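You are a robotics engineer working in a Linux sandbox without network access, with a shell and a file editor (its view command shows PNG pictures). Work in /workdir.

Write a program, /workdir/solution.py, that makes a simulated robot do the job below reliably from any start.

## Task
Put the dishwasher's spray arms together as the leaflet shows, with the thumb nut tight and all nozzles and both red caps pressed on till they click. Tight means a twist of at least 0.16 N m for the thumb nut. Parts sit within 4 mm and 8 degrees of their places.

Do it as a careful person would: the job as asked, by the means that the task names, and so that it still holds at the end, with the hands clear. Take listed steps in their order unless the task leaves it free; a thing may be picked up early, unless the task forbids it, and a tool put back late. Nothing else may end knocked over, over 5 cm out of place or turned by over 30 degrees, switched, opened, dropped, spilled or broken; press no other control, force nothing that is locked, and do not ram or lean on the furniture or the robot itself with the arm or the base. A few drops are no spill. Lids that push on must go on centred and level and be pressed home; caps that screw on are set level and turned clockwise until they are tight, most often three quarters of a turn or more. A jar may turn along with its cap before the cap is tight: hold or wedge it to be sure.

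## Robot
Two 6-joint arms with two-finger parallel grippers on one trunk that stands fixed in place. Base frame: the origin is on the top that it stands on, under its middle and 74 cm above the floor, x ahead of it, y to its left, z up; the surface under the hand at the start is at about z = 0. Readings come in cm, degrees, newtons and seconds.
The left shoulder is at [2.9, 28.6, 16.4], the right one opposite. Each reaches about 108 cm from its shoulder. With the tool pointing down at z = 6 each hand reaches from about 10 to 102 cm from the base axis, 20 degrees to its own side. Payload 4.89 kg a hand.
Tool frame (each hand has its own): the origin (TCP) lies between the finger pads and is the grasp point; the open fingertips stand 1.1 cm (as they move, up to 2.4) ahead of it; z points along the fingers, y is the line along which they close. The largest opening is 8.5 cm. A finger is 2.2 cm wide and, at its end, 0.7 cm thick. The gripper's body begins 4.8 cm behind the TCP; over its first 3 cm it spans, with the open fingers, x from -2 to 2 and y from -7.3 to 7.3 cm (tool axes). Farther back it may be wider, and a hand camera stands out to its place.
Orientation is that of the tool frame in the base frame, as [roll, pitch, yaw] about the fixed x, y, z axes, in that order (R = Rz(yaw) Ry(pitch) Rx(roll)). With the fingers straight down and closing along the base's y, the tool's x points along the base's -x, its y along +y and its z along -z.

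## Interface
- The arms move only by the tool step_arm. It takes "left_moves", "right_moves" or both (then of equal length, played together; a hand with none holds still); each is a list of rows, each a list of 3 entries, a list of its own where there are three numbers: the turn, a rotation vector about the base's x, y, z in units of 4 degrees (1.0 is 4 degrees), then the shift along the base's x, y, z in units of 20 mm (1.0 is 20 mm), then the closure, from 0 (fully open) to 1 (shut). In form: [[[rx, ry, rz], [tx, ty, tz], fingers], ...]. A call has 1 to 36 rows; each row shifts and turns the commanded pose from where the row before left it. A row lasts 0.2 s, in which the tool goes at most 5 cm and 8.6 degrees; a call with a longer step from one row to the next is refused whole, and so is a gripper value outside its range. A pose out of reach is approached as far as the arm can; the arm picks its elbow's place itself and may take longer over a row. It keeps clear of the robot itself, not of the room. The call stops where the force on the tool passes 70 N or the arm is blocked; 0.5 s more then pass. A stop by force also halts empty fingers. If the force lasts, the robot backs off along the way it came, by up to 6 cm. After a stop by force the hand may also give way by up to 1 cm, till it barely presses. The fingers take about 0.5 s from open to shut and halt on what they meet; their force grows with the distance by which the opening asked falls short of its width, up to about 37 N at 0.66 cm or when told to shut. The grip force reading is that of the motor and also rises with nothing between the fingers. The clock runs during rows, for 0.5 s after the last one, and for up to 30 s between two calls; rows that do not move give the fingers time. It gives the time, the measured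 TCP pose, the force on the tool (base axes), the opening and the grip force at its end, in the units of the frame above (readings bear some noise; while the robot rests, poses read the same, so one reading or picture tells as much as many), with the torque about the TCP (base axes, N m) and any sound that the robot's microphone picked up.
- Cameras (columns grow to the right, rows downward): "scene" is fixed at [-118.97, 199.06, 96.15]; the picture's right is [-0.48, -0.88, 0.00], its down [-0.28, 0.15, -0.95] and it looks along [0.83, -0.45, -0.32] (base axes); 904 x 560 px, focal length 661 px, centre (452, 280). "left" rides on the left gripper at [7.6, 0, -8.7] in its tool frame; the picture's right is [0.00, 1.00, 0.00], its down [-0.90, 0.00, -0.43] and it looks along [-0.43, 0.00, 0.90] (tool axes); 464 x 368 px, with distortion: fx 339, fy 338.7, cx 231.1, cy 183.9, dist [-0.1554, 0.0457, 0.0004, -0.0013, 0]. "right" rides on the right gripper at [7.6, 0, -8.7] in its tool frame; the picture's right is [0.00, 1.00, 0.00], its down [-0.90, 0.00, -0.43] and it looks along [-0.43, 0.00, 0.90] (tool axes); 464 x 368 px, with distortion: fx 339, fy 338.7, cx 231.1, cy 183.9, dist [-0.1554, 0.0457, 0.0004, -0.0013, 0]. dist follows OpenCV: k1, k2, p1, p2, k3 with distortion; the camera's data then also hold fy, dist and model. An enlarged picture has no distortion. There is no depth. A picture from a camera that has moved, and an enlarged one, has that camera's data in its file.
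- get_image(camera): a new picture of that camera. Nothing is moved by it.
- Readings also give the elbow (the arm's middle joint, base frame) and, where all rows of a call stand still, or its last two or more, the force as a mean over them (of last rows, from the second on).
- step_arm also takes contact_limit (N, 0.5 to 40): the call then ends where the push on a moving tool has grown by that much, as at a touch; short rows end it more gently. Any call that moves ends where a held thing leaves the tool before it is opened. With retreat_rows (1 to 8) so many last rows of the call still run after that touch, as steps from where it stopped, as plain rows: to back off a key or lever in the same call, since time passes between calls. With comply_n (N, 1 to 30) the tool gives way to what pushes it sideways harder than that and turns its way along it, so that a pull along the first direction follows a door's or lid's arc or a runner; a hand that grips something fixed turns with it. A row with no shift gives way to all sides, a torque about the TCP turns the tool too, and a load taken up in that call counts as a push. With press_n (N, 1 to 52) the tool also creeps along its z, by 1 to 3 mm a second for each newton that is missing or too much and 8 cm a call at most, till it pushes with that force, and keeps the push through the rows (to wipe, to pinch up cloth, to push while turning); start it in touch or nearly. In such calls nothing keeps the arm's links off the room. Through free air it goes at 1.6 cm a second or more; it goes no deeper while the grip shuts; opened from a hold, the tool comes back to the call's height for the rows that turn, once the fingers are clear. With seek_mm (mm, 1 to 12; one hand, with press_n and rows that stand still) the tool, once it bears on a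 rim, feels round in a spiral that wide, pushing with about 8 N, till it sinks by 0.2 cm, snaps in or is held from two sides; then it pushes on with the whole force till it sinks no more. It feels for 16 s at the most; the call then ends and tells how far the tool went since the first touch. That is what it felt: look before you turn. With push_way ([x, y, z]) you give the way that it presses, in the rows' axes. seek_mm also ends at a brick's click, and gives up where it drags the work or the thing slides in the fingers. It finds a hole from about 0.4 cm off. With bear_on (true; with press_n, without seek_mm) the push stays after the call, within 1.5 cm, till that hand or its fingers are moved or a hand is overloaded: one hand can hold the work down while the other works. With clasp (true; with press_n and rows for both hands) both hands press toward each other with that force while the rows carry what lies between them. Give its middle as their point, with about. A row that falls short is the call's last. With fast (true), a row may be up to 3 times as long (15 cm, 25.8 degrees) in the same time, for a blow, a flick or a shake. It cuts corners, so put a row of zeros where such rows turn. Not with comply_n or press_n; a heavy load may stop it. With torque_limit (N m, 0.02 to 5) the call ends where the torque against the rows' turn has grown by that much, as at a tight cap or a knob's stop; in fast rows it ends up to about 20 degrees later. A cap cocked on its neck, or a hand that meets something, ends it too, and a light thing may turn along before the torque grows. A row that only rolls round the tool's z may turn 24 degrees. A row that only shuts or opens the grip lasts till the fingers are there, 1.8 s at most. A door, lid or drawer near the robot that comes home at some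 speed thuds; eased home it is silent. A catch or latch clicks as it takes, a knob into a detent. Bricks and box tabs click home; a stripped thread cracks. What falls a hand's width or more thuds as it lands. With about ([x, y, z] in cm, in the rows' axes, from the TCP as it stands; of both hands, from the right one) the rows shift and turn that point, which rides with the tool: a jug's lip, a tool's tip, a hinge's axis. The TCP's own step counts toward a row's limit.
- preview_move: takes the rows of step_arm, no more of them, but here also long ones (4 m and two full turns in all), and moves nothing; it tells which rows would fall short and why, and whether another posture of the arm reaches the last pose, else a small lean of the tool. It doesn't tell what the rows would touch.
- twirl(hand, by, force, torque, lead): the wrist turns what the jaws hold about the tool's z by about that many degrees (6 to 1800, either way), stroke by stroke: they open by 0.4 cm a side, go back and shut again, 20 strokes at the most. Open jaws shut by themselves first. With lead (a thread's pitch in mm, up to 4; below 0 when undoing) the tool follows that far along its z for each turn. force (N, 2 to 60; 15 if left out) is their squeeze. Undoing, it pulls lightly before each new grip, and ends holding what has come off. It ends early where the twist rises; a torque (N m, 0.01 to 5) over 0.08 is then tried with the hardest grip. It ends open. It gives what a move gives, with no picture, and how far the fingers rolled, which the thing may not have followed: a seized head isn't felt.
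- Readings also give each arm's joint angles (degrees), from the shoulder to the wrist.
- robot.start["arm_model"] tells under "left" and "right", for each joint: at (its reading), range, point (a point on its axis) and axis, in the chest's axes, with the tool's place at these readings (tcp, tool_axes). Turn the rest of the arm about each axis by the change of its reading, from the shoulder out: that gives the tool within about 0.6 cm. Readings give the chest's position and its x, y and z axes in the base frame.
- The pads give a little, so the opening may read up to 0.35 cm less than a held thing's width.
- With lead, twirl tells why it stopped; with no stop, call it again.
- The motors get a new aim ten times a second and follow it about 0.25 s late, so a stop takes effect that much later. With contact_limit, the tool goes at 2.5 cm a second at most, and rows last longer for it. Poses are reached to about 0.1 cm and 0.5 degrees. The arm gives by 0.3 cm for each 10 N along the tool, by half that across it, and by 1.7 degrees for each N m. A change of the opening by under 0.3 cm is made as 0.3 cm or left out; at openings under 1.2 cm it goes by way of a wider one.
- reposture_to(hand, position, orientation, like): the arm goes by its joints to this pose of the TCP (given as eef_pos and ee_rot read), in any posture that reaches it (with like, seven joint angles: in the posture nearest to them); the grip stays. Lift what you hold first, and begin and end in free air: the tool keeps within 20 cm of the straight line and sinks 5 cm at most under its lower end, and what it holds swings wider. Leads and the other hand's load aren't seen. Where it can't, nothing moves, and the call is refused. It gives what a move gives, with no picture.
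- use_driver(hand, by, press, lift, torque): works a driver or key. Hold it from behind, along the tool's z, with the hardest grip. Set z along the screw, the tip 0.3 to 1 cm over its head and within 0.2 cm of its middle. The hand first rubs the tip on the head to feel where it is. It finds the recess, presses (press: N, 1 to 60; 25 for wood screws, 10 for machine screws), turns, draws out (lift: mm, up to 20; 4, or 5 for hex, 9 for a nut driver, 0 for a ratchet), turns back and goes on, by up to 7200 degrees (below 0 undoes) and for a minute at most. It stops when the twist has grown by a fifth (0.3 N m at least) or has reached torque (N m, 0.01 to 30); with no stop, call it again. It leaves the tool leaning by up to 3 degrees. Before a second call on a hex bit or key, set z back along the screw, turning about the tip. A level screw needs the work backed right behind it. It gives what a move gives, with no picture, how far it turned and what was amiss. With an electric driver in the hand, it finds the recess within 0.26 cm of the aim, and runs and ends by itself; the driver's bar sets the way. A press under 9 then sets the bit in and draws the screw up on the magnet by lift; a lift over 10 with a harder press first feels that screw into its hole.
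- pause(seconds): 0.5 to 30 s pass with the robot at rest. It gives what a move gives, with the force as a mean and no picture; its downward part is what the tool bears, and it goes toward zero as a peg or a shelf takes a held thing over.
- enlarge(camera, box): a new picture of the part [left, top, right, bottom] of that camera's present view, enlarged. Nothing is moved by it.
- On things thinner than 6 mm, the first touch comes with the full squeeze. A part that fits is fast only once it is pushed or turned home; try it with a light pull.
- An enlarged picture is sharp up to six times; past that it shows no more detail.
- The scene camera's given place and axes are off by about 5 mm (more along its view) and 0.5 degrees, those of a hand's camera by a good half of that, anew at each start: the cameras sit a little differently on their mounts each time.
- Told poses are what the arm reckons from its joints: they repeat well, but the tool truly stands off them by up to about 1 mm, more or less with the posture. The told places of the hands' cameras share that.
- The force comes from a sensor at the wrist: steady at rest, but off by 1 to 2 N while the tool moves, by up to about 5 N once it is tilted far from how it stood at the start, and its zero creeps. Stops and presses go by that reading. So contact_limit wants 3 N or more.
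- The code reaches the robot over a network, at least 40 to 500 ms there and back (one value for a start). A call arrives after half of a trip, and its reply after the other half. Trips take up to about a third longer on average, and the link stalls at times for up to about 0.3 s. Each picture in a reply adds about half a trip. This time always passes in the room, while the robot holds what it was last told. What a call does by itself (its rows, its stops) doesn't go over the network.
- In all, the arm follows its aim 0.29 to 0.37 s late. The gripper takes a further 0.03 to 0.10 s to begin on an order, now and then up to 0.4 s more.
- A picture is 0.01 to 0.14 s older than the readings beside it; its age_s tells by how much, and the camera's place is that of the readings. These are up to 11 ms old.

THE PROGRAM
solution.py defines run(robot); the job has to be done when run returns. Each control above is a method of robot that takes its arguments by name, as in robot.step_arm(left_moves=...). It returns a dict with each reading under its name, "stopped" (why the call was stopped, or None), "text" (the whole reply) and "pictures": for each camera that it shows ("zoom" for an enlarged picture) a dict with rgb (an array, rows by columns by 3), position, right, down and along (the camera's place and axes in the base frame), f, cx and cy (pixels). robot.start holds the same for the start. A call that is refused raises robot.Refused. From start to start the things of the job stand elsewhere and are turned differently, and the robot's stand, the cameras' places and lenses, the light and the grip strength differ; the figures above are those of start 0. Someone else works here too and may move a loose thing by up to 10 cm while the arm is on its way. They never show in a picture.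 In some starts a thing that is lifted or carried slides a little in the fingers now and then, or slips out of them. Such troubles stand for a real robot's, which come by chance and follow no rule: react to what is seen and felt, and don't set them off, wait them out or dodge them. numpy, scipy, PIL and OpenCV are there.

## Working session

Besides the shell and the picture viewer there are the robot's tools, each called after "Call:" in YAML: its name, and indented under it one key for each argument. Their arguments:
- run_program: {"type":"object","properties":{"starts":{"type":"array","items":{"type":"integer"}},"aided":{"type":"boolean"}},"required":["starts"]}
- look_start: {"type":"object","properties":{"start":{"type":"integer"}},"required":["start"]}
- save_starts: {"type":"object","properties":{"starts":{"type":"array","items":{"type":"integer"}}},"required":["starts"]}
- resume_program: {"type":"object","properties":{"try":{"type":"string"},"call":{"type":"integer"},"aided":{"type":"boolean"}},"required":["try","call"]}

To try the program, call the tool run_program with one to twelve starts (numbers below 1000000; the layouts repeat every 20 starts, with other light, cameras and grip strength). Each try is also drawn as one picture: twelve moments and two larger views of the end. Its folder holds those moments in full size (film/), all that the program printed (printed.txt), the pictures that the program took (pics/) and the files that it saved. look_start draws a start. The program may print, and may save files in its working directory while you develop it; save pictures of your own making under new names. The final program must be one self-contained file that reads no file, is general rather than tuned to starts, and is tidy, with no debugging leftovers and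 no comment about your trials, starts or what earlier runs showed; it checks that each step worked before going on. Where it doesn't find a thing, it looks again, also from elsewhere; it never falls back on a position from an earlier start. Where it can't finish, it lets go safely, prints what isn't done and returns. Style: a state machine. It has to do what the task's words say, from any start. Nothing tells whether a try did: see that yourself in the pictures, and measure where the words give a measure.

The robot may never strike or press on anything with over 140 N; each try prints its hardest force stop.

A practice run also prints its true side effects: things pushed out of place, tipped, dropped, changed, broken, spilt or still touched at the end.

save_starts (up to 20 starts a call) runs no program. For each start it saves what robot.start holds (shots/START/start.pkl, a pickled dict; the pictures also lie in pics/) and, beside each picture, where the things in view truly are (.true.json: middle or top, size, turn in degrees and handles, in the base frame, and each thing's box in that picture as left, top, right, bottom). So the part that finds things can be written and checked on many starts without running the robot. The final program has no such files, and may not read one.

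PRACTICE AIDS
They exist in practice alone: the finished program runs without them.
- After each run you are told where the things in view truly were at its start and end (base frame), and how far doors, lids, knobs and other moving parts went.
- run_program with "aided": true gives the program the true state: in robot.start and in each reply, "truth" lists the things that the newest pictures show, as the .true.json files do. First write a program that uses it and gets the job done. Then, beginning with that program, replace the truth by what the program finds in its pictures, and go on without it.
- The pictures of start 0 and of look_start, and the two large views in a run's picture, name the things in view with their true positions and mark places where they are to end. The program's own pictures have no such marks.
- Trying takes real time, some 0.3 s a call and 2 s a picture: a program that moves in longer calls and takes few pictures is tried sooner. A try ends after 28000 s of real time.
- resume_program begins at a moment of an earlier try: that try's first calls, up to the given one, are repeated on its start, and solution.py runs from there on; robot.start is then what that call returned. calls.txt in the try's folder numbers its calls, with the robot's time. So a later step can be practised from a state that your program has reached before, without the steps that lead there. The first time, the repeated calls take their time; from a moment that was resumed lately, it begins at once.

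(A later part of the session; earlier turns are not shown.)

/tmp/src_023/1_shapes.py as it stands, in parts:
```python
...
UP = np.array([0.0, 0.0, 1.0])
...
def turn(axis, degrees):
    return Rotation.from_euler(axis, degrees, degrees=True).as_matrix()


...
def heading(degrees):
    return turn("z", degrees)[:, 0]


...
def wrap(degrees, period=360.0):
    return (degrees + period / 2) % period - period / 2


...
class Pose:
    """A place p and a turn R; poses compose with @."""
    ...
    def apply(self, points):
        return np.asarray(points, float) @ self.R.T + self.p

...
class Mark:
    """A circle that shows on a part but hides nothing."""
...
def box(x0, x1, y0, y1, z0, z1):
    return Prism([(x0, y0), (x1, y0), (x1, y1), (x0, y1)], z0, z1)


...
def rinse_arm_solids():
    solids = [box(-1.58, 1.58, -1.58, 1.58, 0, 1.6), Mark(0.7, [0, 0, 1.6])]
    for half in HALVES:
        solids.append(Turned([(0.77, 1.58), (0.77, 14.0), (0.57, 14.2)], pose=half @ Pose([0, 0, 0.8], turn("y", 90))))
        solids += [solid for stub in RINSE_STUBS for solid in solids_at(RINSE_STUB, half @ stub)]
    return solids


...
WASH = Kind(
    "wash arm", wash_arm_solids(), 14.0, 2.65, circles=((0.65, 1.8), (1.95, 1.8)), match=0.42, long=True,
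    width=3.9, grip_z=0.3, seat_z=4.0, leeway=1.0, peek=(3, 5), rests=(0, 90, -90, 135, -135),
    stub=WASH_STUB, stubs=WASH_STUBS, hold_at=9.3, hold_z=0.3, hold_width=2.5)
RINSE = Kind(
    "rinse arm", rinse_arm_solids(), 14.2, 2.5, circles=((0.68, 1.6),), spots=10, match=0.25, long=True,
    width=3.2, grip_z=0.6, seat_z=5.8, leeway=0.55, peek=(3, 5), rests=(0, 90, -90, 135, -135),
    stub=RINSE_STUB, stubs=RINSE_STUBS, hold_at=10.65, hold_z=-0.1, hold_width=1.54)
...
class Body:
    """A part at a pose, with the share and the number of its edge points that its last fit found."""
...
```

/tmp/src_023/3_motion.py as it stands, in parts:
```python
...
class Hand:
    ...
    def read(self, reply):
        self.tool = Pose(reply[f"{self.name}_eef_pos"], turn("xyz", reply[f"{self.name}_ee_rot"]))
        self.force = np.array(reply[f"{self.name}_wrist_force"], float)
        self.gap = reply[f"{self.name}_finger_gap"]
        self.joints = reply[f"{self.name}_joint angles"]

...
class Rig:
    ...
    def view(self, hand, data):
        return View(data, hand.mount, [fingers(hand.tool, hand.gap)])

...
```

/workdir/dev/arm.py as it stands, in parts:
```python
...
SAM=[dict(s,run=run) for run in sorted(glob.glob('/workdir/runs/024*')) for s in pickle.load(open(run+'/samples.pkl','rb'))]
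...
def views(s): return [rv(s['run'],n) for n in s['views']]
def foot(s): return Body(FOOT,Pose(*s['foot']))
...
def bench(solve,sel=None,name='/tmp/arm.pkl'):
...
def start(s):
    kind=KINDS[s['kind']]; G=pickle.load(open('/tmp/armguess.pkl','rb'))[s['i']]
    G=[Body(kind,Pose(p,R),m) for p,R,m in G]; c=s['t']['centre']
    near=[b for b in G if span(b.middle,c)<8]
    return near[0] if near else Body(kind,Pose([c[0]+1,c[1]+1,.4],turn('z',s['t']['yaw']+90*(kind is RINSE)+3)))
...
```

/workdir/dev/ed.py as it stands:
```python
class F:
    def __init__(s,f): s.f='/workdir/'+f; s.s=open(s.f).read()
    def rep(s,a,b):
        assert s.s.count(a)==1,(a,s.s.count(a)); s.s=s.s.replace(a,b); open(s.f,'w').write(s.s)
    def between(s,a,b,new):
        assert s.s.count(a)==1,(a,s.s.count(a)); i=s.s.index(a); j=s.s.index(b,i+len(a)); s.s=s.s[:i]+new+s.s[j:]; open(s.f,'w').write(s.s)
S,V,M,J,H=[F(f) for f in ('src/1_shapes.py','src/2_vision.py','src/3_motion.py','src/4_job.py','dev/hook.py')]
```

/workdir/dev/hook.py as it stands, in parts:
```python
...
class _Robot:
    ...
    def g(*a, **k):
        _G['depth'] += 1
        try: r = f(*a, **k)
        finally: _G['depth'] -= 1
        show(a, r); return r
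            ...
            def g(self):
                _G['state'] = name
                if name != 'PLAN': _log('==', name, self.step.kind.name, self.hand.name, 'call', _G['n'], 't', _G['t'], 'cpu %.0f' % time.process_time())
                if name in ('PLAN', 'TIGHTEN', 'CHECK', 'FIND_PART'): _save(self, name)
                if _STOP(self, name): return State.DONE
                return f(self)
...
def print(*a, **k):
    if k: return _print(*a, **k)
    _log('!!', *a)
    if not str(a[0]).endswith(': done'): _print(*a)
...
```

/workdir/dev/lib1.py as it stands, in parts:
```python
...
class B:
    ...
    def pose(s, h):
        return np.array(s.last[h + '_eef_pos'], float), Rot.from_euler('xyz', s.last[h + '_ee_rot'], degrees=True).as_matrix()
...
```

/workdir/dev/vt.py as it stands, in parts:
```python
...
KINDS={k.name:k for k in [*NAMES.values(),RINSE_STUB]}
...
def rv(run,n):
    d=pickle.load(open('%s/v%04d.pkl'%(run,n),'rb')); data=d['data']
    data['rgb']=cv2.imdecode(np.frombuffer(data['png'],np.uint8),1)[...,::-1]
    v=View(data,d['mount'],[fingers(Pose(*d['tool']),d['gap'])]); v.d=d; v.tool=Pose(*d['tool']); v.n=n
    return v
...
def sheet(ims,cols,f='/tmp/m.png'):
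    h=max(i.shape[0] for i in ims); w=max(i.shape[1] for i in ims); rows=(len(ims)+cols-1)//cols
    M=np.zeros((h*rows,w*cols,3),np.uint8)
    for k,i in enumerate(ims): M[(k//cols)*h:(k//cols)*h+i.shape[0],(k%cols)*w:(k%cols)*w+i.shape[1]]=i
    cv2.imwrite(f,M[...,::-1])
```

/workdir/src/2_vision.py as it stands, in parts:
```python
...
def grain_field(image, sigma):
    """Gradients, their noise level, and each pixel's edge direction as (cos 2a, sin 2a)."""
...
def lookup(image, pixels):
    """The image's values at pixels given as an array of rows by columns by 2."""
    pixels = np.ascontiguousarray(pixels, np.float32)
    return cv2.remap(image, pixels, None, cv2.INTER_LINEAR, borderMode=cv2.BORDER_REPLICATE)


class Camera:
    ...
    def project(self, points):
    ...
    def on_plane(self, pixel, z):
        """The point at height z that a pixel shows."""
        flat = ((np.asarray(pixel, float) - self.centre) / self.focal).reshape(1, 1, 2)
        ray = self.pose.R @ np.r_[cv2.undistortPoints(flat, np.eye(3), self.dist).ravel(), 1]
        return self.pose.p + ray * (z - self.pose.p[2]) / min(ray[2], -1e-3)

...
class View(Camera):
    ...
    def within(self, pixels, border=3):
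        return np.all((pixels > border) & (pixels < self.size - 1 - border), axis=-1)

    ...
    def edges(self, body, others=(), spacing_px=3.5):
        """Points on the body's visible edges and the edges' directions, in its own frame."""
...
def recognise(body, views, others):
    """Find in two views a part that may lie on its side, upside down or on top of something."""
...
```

View /tmp/m.png

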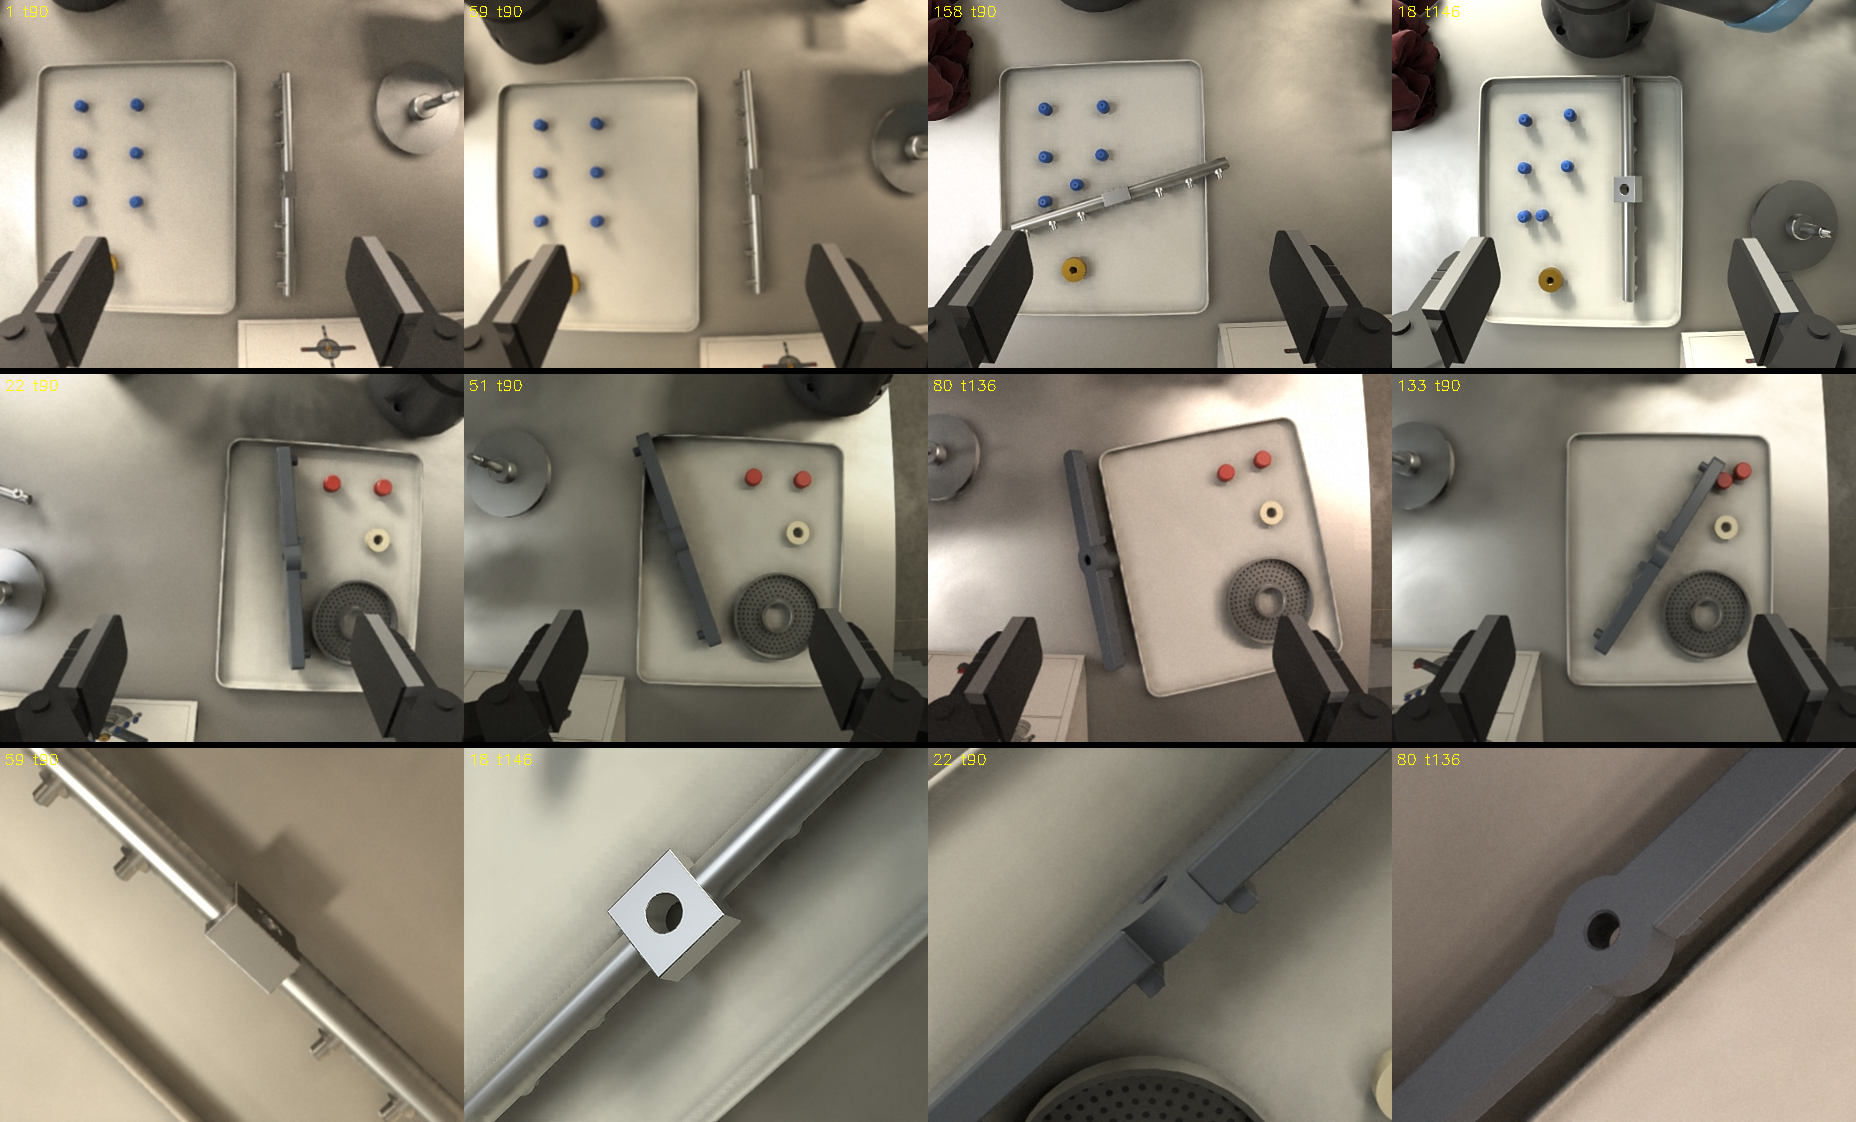

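```bash
cd /workdir && cat > /tmp/a1.py <<'E'
exec(open('/workdir/dev/arm.py').read())
RINSE.rests=(0,90,-90,146,-146,180); WASH.rests=(0,90,-90,136,-136,180)
sel=lambda s: s['t']['tilt']>8 or s['i']%4==0
def wide(s): V=views(s); return recognise(start(s),[V[0],V[2]],[foot(s)])
def zoom(s): V=views(s); return recognise(start(s),[V[1],V[3]],[foot(s)])
bench(zoom,sel,'/tmp/arm_zoom.pkl')
E
time python /tmp/a1.py
```

```text
rinse arm ok 43 match [0.41 0.5  0.59] err [0.12 0.2 ] dtilt [0.31 1.29] bad 23 1:t90-78/e8.4/m0.11 7:t146-49/e1.3/m0.30 15:t90+3/e0.9/m0.39 17:t146-62/e0.8/m0.35 18:t146-44/e1.3/m0.34 60:t140-3/e0.7/m0.40 68:t146-11/e0.6/m0.35 70:t90+1/e3.9/m0.28 71:t90+10/e4.1/m0.28 83:t90-77/e2.0/m0.20 84:t90+78/e6.5/m0.36 85:t112+35/e7.0/m0.47 86:t90+80/e1.7/m0.35 97:t146-43/e5.8/m0.29 98:t90-1/e1.0/m0.39 100:t90+77/e8.0/m0.69 125:t90+2/e7.4/m0.57 130:t146+21/e1.4/m0.35 154:t111-11/e1.0/m0.32 155:t142+25/e1.4/m0.46 156:t146+29/e1.1/m0.41 157:t90+4/e3.6/m0.28 158:t90+47/e2.8/m0.31
wash arm ok 43 match [0.53 0.56 0.65] err [0.1  0.14] dtilt [0.3  1.16] bad 3 37:t90-4/e7.9/m0.26 78:t95+1/e4.3/m0.44 147:t90+0/e0.8/m0.43
cpu 5.769604188919645
real	5m27.954s
user	9m55.942s
sys	0m50.897s
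```

```bash
cd /workdir && cat > /tmp/a2.py <<'E'
exec(open('/workdir/dev/arm.py').read())
def crisp(v,hp,sg,nz=1.0):
    v=copy.copy(v); gx,gy,n,g=grain_field(v.rgb-cv2.GaussianBlur(v.rgb,(0,0),hp),1.0)
    v.grain=cv2.GaussianBlur(g,(0,0),sg); return v,n
ims=[]
for i in (15,17,98,130):
    v=rv(SAM[i]['run'],SAM[i]['views'][1]); ims.append(v.rgb.astype(np.uint8))
    def col(g):
        a=np.degrees(np.arctan2(g[...,1],g[...,0]))%360; m=np.clip(np.hypot(g[...,0],g[...,1]),0,1)
        return (cv2.cvtColor(np.dstack([a,np.ones_like(a),m]).astype(np.float32),cv2.COLOR_HSV2RGB)*255).astype(np.uint8)
    ims.append(col(v.grain)); c,n=crisp(v,3,1.5); print(v.noise,n); ims.append(col(c.grain))
sheet(ims,3)
E
python /tmp/a2.py
```

```text
2.6534924507141113 1.1014920473098755
1.1057788133621216 0.8999999761581421
3.3513588905334473 2.429234027862549
3.209233283996582 2.5533862113952637
```

View /tmp/m.png

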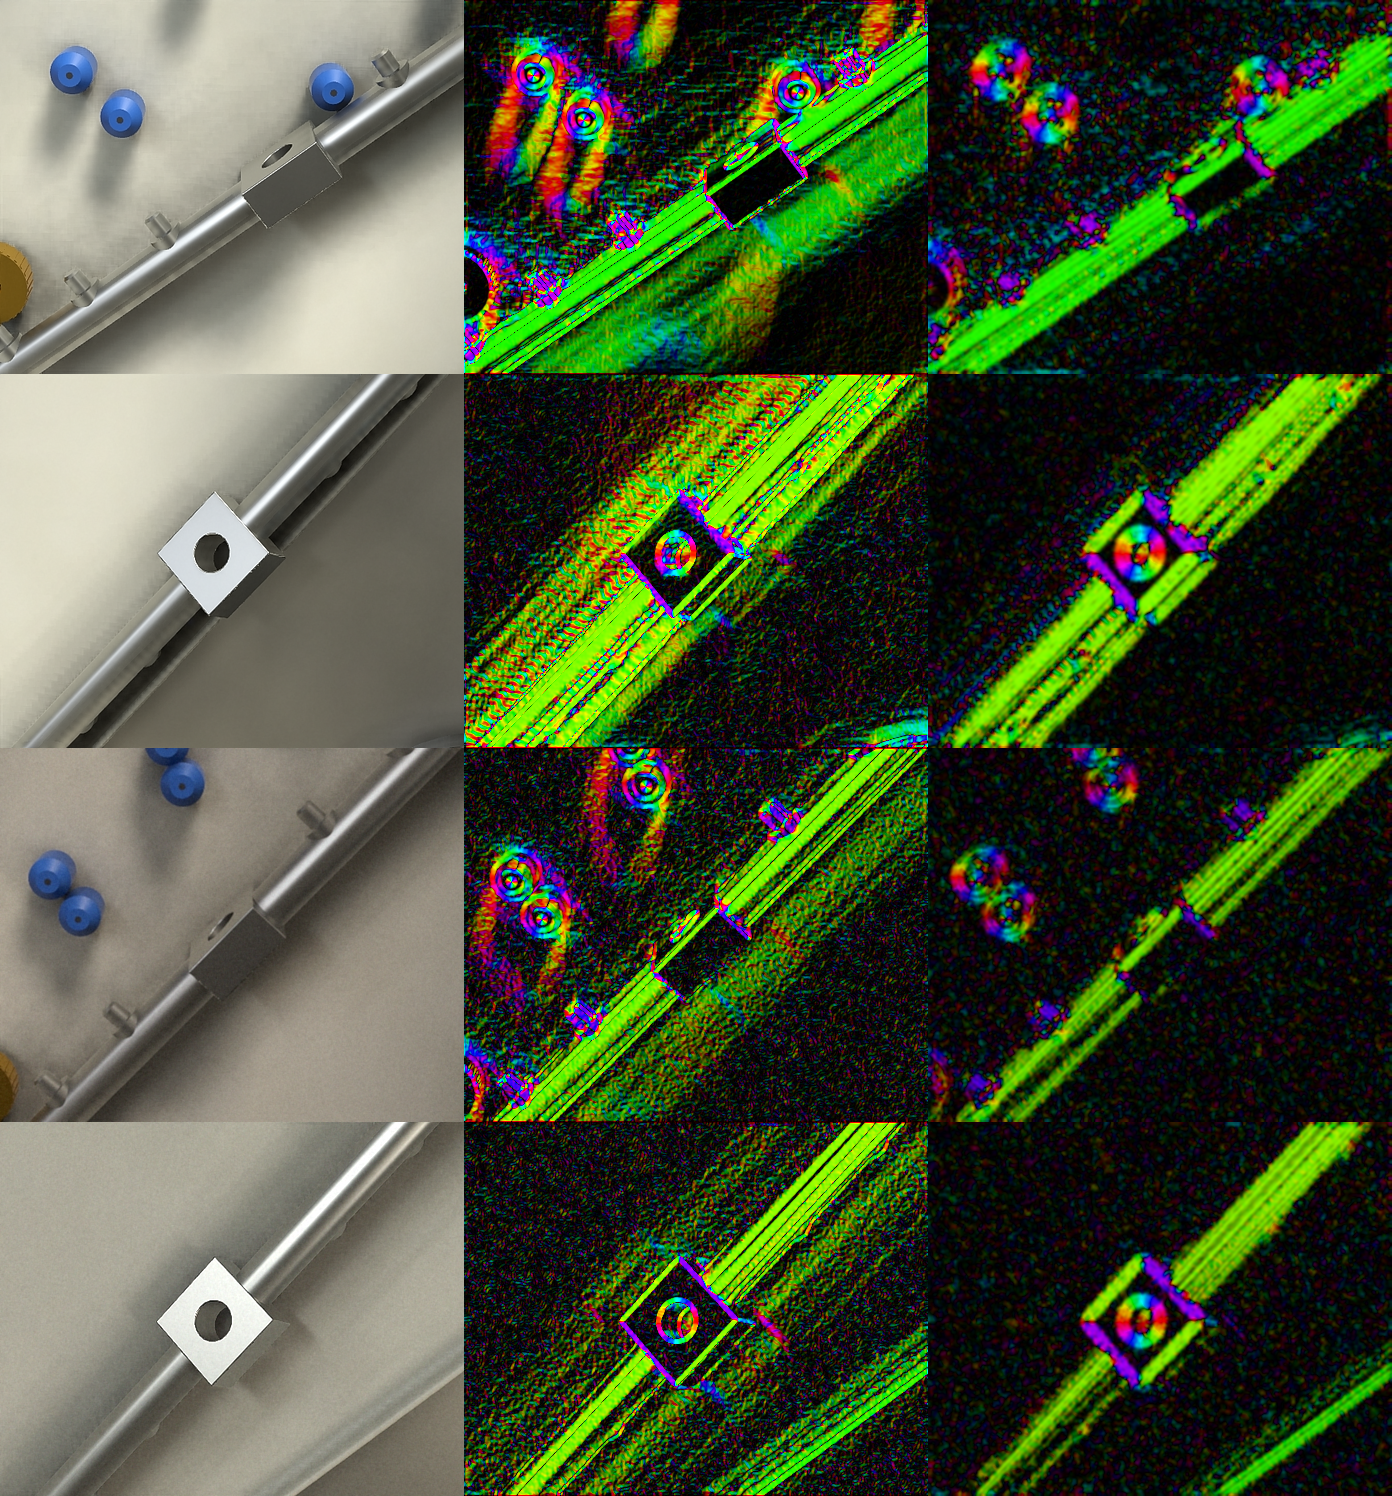

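```bash
cd /workdir && python - <<'E'
exec(open('dev/ed.py').read())
S.rep('''    solids = [box(-1.58, 1.58, -1.58, 1.58, 0, 1.6), Mark(0.7, [0, 0, 1.6])]''','''    solids = [box(-1.58, 1.58, -1.58, 1.58, 0, 1.6), Mark(0.7, [0, 0, 0]), Mark(0.7, [0, 0, 1.6])]''')
E
cat > /tmp/a3.py <<'E'
exec(open('/workdir/dev/arm.py').read())
def crisp_grain(image,spread):
    return cv2.GaussianBlur(grain_field(image-cv2.GaussianBlur(image,(0,0),3),1.0)[3],(0,0),spread)
def bar_spots(view, kind, floor, count=4):
    cell=0.16
    middle = view.on_plane(view.size / 2, floor)
    ticks = np.arange(-190, 191) * cell
    grid = np.stack(np.meshgrid(middle[0] + ticks, middle[1] + ticks), axis=-1)
    pixels = view.project(np.dstack([grid, np.full(grid.shape[:2], floor + 1.2)]))
    grain=(crisp_grain(lookup(view.rgb,pixels),1.0)*view.within(pixels)[...,None]).astype(np.float32)
    scores=[]; yaws=np.arange(0,180,2.5); n=len(ticks)
    for yaw in yaws:
        M=cv2.getRotationMatrix2D((n//2,n//2),yaw,1)
        along=-(grain[...,0]*np.cos(np.radians(2*yaw))+grain[...,1]*np.sin(np.radians(2*yaw)))
        a=cv2.warpAffine(along.astype(np.float32),M,(n,n))
        def boxf(l,w): return cv2.blur(a,(int(l/cell)|1,int(w/cell)|1),borderType=cv2.BORDER_CONSTANT)
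        def sh(m,dx,dy): return np.roll(m,(int(round(dy/cell)),int(round(dx/cell))),(0,1))
        side=boxf(11,0.8)
        four=np.min([sh(side,dx,dy) for dx in (-8,8) for dy in (-W[kind],W[kind])],axis=0)
        end=boxf(3,2); hub=boxf(4.4,3)
        s=four-K1*(sh(end,15.5,0)+sh(end,-15.5,0))/2-K2*hub
        scores.append(cv2.warpAffine(s,M,(n,n),flags=cv2.WARP_INVERSE_MAP|cv2.INTER_LINEAR))
    scores=np.array(scores); score=scores.max(0)
    peaks = np.argwhere((score == cv2.dilate(score, np.ones((25, 25)))) & (score > 0.05))
    peaks = sorted(peaks, key=lambda at: -score[tuple(at)])[:count]
    return [(grid[tuple(at)],yaws[scores[:,at[0],at[1]].argmax()],score[tuple(at)]) for at in peaks]
W={RINSE:0.6,WASH:1.1}
def one(s):
    v=rv(s['run'],s['top']); k=KINDS[s['kind']]; c=np.array(s['t']['centre'][:2]); yaw=s['t']['yaw']+90*(k is RINSE)
    out=[]
    for p,y,sc in bar_spots(v,k,0.4,6):
        d=np.r_[p-c,0]@turn('z',yaw); out.append((d[0],d[1],wrap(y-yaw,180),sc))
    return out
for K1,K2 in ((0.5,0),(1,0),(0.7,0.3)):
    t0=time.time()
    with Pool(2) as p: R=p.map(one,SAM)
    for k in ('rinse arm','wash arm'):
        ranks=[];errs=[];bad=[]
        for s,r in zip(SAM,R):
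            if s['kind']!=k: continue
            n=next((n for n,x in enumerate(r) if abs(x[0])<3 and abs(x[1])<1.5 and abs(x[2])<8),9)
            ranks.append(n)
            if n<9: errs.append(np.abs(r[n]))
            if n>0: bad.append('%d:%d'%(s['i'],n))
        print(K1,K2,k,sorted(collections.Counter(ranks).items()),np.percentile(errs,90,axis=0),np.min(errs,axis=0)[3],' '.join(bad))
    print(time.time()-t0)
E
python /tmp/a3.py
```

```text
0.5 0 rinse arm [(0, 47), (1, 15), (2, 7), (3, 5), (5, 2), (9, 18)] [1.14 0.81 5.   0.95] 0.40644705295562744 0:2 3:3 4:1 16:9 26:2 28:1 29:2 31:9 44:1 45:1 46:1 56:1 58:1 59:9 60:3 70:9 71:5 74:2 82:2 83:9 84:3 85:1 86:9 87:3 88:2 95:9 96:1 99:9 100:9 101:9 110:1 112:1 113:3 114:9 115:5 116:9 124:9 125:9 126:1 137:1 140:1 144:2 153:9 154:9 155:1 157:9 158:9
0.5 0 wash arm [(0, 55), (1, 8), (5, 1), (9, 7)] [1.11 0.69 1.5  0.82] 0.3608976900577545 21:9 36:9 39:1 51:1 52:1 75:1 78:9 79:5 91:1 131:9 133:9 134:9 159:1 160:9 163:1 164:1
18.40714120864868
1 0 rinse arm [(0, 57), (1, 3), (2, 2), (3, 2), (5, 1), (9, 29)] [1.42 0.89 6.   1.19] 0.5143601894378662 0:9 3:9 4:9 16:9 26:1 29:9 31:9 45:5 58:1 59:9 60:9 70:9 71:9 82:9 83:9 84:9 86:9 87:9 88:1 95:9 99:9 100:3 101:9 113:9 114:9 115:9 116:9 124:9 125:9 126:2 137:9 144:3 153:9 154:9 155:2 157:9 158:9
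1 0 wash arm [(0, 37), (1, 1), (2, 1), (3, 1), (4, 1), (5, 2), (9, 28)] [1.24 0.82 1.9  1.17] 0.4760473966598511 9:9 11:9 12:9 35:9 36:9 39:3 48:1 50:9 51:9 52:9 53:9 66:9 75:5 76:9 78:9 79:9 80:9 90:9 91:2 104:9 106:9 107:9 118:9 119:9 121:9 131:9 133:9 134:9 150:4 159:5 160:9 162:9 163:9 164:9
18.231343507766724
0.7 0.3 rinse arm [(0, 65), (1, 1), (2, 6), (9, 22)] [0.86 0.72 5.45 0.97] 0.4035969376564026 15:2 16:9 29:9 31:9 45:2 59:9 60:9 70:9 71:9 82:2 83:9 84:9 85:2 86:9 87:2 95:9 99:9 100:1 101:9 113:2 114:9 115:9 116:9 124:9 125:9 153:9 154:9 157:9 158:9
0.7 0.3 wash arm [(0, 49), (1, 5), (2, 2), (3, 1), (4, 1), (9, 13)] [1.01 0.71 1.5  0.93] 0.43789270520210266 9:9 21:1 36:9 39:1 50:9 51:9 52:1 66:9 75:2 78:9 79:9 91:1 104:9 107:9 131:9 133:9 134:9 150:3 160:9 162:1 163:4 164:2
18.411820650100708
```

```bash
cd /workdir && cat > /tmp/a4.py <<'E'
exec(open('/workdir/dev/arm.py').read())
RINSE.rests=(0,90,-90,146,-146); WASH.rests=(0,90,-90,136,-136)
def crisp_grain(image,spread):
    return cv2.GaussianBlur(grain_field(image-cv2.GaussianBlur(image,(0,0),3),1.0)[3],(0,0),spread)
def arm_spots(view, kind, floor, count=4):
    cell=0.16
    middle = view.on_plane(view.size / 2, floor+1.4)
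    ticks = np.arange(-190, 191) * cell; n=len(ticks)
    grid = np.stack(np.meshgrid(middle[0] + ticks, middle[1] + ticks), axis=-1)
    pixels = view.project(np.dstack([grid, np.full(grid.shape[:2], floor + 1.4)]))
    grain=(crisp_grain(lookup(view.rgb,pixels),SP)*view.within(pixels)[...,None]).astype(np.float32)
    grain=grain[...,0]+1j*grain[...,1]
    T=[]
    for roll in kind.rests:
        R=turn('x',roll); body=Body(replace(kind,lengthwise=LW),Pose(middle-R@UP*.85,R))
        bare=copy.copy(view); bare.hiding=[]; bare.size=np.array([9999,9999]); bare.centre=np.array([5000,5000.])
        pts,tan=bare.edges(body,spacing_px=1.5); P=body.pose.apply(pts); 
        at=np.array([view.on_plane(px,middle[2]) for px in view.project(P)])-middle
        t=tan@R.T; w=-(t[:,0]+1j*t[:,1])**2
        k=np.zeros((41,221),complex); ij=np.round(at[:,1::-1]/cell).astype(int)+[20,110]
        np.add.at(k,tuple(ij.T),w/len(pts))
        k[15:26,:17]+=KE/374; k[15:26,-17:]+=KE/374
        T.append(k)
    scores=[]; yaws=np.arange(0,180,YS)
    for yaw in yaws:
        M=cv2.getRotationMatrix2D((n//2,n//2),yaw,1)
        g=grain*np.exp(-2j*np.radians(yaw))
        a,b=[cv2.warpAffine(x.astype(np.float32),M,(n,n)) for x in (g.real,g.imag)]
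        s=np.max([cv2.filter2D(a,-1,k.real,borderType=0)+cv2.filter2D(b,-1,k.imag,borderType=0) for k in T],axis=0)
        scores.append(cv2.warpAffine(s,M,(n,n),flags=cv2.WARP_INVERSE_MAP|cv2.INTER_LINEAR))
    scores=np.array(scores); score=scores.max(0)
    peaks = np.argwhere((score == cv2.dilate(score, np.ones((25, 25)))) & (score > 0.02))
    peaks = sorted(peaks, key=lambda at: -score[tuple(at)])[:count]
    return [(grid[tuple(at)],yaws[scores[:,at[0],at[1]].argmax()],score[tuple(at)]) for at in peaks]
def one(s):
    v=rv(s['run'],s['top']); k=KINDS[s['kind']]; c=np.array(s['t']['centre'][:2]); yaw=s['t']['yaw']+90*(k is RINSE)
    out=[]
    for p,y,sc in arm_spots(v,k,0.4,6):
        d=np.r_[p-c,0]@turn('z',yaw); out.append((d[0],d[1],wrap(y-yaw,180),sc))
    return out
L=[s for s in SAM if s['t']['tilt']>8 or s['i']%4==0]
for SP,LW,KE,YS in eval(sys.argv[1]):
    t0=time.time()
    with Pool(2) as p: R=p.map(one,L)
    for k in ('rinse arm','wash arm'):
        ranks=[];errs=[];bad=[]
        for s,r in zip(L,R):
            if s['kind']!=k: continue
            n=next((n for n,x in enumerate(r) if abs(x[0])<3 and abs(x[1])<1.5 and abs(x[2])<8),9)
            ranks.append(n)
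            if n<9: errs.append(np.abs(r[n]))
            if n>0: bad.append('%d:%d'%(s['i'],n))
        print(SP,LW,KE,YS,k,sorted(collections.Counter(ranks).items()),np.percentile(errs,90,axis=0),np.min(errs,axis=0)[3].round(2),' '.join(bad))
    print(time.time()-t0)
E
python /tmp/a4.py '[(1,2,0.2,3)]'
```

```text
1 2 0.2 3 rinse arm [(0, 43), (1, 1), (2, 1), (3, 2), (5, 1), (9, 18)] [0.18 1.03 3.   0.49] 0.26 0:2 16:9 59:9 60:1 70:9 71:5 83:9 84:9 85:9 86:9 95:3 99:9 100:9 113:3 114:9 115:9 116:9 124:9 125:9 153:9 154:9 157:9 158:9
1 2 0.2 3 wash arm [(0, 30), (1, 5), (2, 3), (3, 1), (4, 1), (9, 6)] [0.75 0.67 2.   0.61] 0.32 21:9 22:1 50:3 51:9 52:1 53:1 65:1 66:2 78:2 79:2 80:9 90:9 106:9 107:9 133:4 134:1
181.81853985786438
```

```bash
cd /workdir && python - <<'E'
s=open('/tmp/a4.py').read()
s=s.replace("d=np.r_[p-c,0]@turn('z',yaw); out.append((d[0],d[1],wrap(y-yaw,180),sc))","d=np.r_[p-c,0]@turn('z',y); out.append((d[0],d[1],0 if k is RINSE and 80<s['t']['tilt']<115 else wrap(y-yaw,180),sc))")
s=s.replace("L=[s for s in SAM if s['t']['tilt']>8 or s['i']%4==0]","L=[s for s in SAM if s['t']['tilt']>20 or s['i']%8==0]")
open('/tmp/a4.py','w').write(s)
s=open('/tmp/a3.py').read()
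s=s.replace("d=np.r_[p-c,0]@turn('z',yaw); out.append((d[0],d[1],wrap(y-yaw,180),sc))","d=np.r_[p-c,0]@turn('z',y); out.append((d[0],d[1],0 if k is RINSE and 80<s['t']['tilt']<115 else wrap(y-yaw,180),sc))")
s=s.replace("((0.5,0),(1,0),(0.7,0.3))","((0.2,0),(0.35,0.0),(0.35,0.2),(0.5,0.4))")
open('/tmp/a3.py','w').write(s)
E
python /tmp/a3.py; python /tmp/a4.py '[(1,2,0.05,3),(1,5,0.05,3)]'
```

```text
0.2 0 rinse arm [(0, 27), (1, 20), (2, 20), (3, 8), (4, 11), (5, 4), (9, 4)] [0.68 0.86 2.55 0.85] 0.3412852883338928 0:4 1:1 2:1 3:4 4:3 5:3 6:1 14:4 15:4 16:4 19:1 26:4 27:1 28:2 29:1 31:5 33:1 40:2 41:1 42:1 43:1 44:2 45:2 46:2 54:2 55:2 56:2 58:3 59:1 60:4 67:2 70:9 71:5 74:3 81:1 82:2 84:3 85:1 86:1 87:9 88:2 95:9 96:1 97:2 99:9 100:4 101:4 109:2 110:3 111:2 112:2 113:3 115:5 123:1 124:1 125:5 126:1 137:2 138:1 139:3 140:4 141:1 144:2 152:2 154:2 155:2 158:4
0.2 0 wash arm [(0, 44), (1, 13), (2, 5), (3, 2), (4, 2), (5, 1), (9, 4)] [0.68 0.8  2.2  0.66] 0.31265419721603394 12:1 13:1 21:9 23:1 35:2 36:1 39:2 50:2 51:4 52:9 66:4 75:3 76:5 78:2 79:9 90:1 91:1 93:1 94:1 108:1 133:9 134:3 159:1 160:1 161:2 163:1 164:1
16.856385231018066
0.35 0.0 rinse arm [(0, 39), (1, 25), (2, 13), (3, 5), (4, 3), (5, 5), (9, 4)] [0.93 0.93 3.05 0.9 ] 0.41399145126342773 0:4 1:1 3:5 4:2 5:1 6:1 15:2 16:5 26:3 28:2 29:1 31:4 40:1 41:1 42:1 43:1 44:1 45:2 46:1 54:1 55:2 56:1 58:2 59:1 60:3 70:9 71:5 74:2 82:2 84:3 85:1 87:4 88:2 95:9 96:1 99:9 100:2 101:5 110:1 112:1 113:2 115:5 124:1 125:9 126:1 137:2 138:1 139:1 140:2 144:1 152:1 154:3 155:1 157:1 158:3
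0.35 0.0 wash arm [(0, 54), (1, 9), (2, 2), (3, 1), (4, 1), (9, 4)] [0.8  0.75 2.   0.73] 0.34097814559936523 21:9 36:9 39:2 50:2 51:1 52:9 76:1 78:1 79:4 91:1 93:1 133:9 134:3 159:1 160:1 163:1 164:1
16.92935824394226
0.35 0.2 rinse arm [(0, 69), (1, 5), (2, 10), (3, 3), (4, 3), (9, 4)] [0.55 0.8  3.5  0.83] 0.28867730498313904 0:1 3:1 15:3 16:3 26:2 28:1 29:1 31:3 60:2 70:9 71:4 82:1 84:2 87:2 88:2 95:9 99:9 100:2 101:4 113:2 115:9 124:2 125:4 154:2 158:2
0.35 0.2 wash arm [(0, 65), (1, 2), (2, 1), (3, 2), (9, 1)] [0.76 0.7  2.   0.73] 0.3065555691719055 51:2 78:9 79:1 133:3 134:3 163:1
17.250149488449097
0.5 0.4 rinse arm [(0, 75), (1, 4), (2, 1), (3, 2), (4, 1), (9, 11)] [0.46 0.78 4.   0.85] 0.387392520904541 15:9 16:9 29:9 31:1 45:1 60:9 70:9 71:9 84:4 85:3 95:9 99:9 113:1 115:9 124:2 125:9 154:3 155:1 158:9
0.5 0.4 wash arm [(0, 59), (1, 4), (2, 2), (9, 6)] [0.8  0.69 1.5  0.82] 0.3755256235599518 9:1 50:9 51:9 66:2 78:9 79:9 107:2 133:9 134:9 160:1 163:1 164:1
18.353577136993408
1 2 0.05 3 rinse arm [(0, 46), (1, 3), (2, 2), (4, 1), (5, 1), (9, 3)] [0.19 1.1  2.   0.43] 0.24 16:1 70:9 71:4 99:1 100:2 115:5 116:9 125:1 154:9 158:2
1 2 0.05 3 wash arm [(0, 15), (1, 4), (2, 2), (3, 3), (4, 2), (5, 2), (9, 7)] [0.23 0.67 2.   0.54] 0.29 21:9 22:1 37:1 50:9 51:9 65:1 66:3 78:5 79:2 80:9 90:9 106:9 107:9 108:2 122:4 133:4 134:3 147:3 148:1 149:5
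151.8724524974823
1 5 0.05 3 rinse arm [(0, 37), (1, 4), (2, 1), (3, 3), (4, 1), (5, 4), (9, 6)] [0.17 1.01 2.   0.33] 0.16 1:2 15:5 70:5 71:5 72:1 84:3 85:3 86:1 98:4 99:5 100:1 115:9 116:9 124:1 125:9 127:9 154:9 157:3 158:9
1 5 0.05 3 wash arm [(0, 16), (1, 6), (2, 5), (3, 1), (4, 3), (5, 1), (9, 3)] [0.29 0.68 1.   0.44] 0.24 21:1 22:2 50:9 51:9 65:3 66:4 78:4 80:1 90:9 104:1 106:2 107:1 108:1 122:2 133:5 134:2 147:4 148:1 149:2
171.62622714042664
```

```bash
cd /workdir && python - <<'E'
s=open('/tmp/a3.py').read()
exec(s[:s.index('def one(s)')])
K1,K2=0.35,0.2
ims=[]
for i in (70,95,99,115,78,71,101,125,133):
    s=SAM[i]; v=rv(s['run'],s['top']); k=KINDS[s['kind']]
    im=v.rgb.astype(np.uint8).copy()
    for n,(p,y,sc) in enumerate(bar_spots(v,k,.4,5)):
        a,b=v.project(np.array([np.r_[p,1.6]+e*14*heading(y) for e in (-1,1)])).astype(int)
        cv2.line(im,tuple(a),tuple(b),(255,0,0),1); cv2.putText(im,'%d %.2f'%(n,sc),tuple((a+b)//2),0,.45,(0,255,0),1)
    cv2.putText(im,str(i),(4,16),0,.5,(255,255,0),1); ims.append(im)
sheet(ims,3)
E
```

```text
(no output)
```

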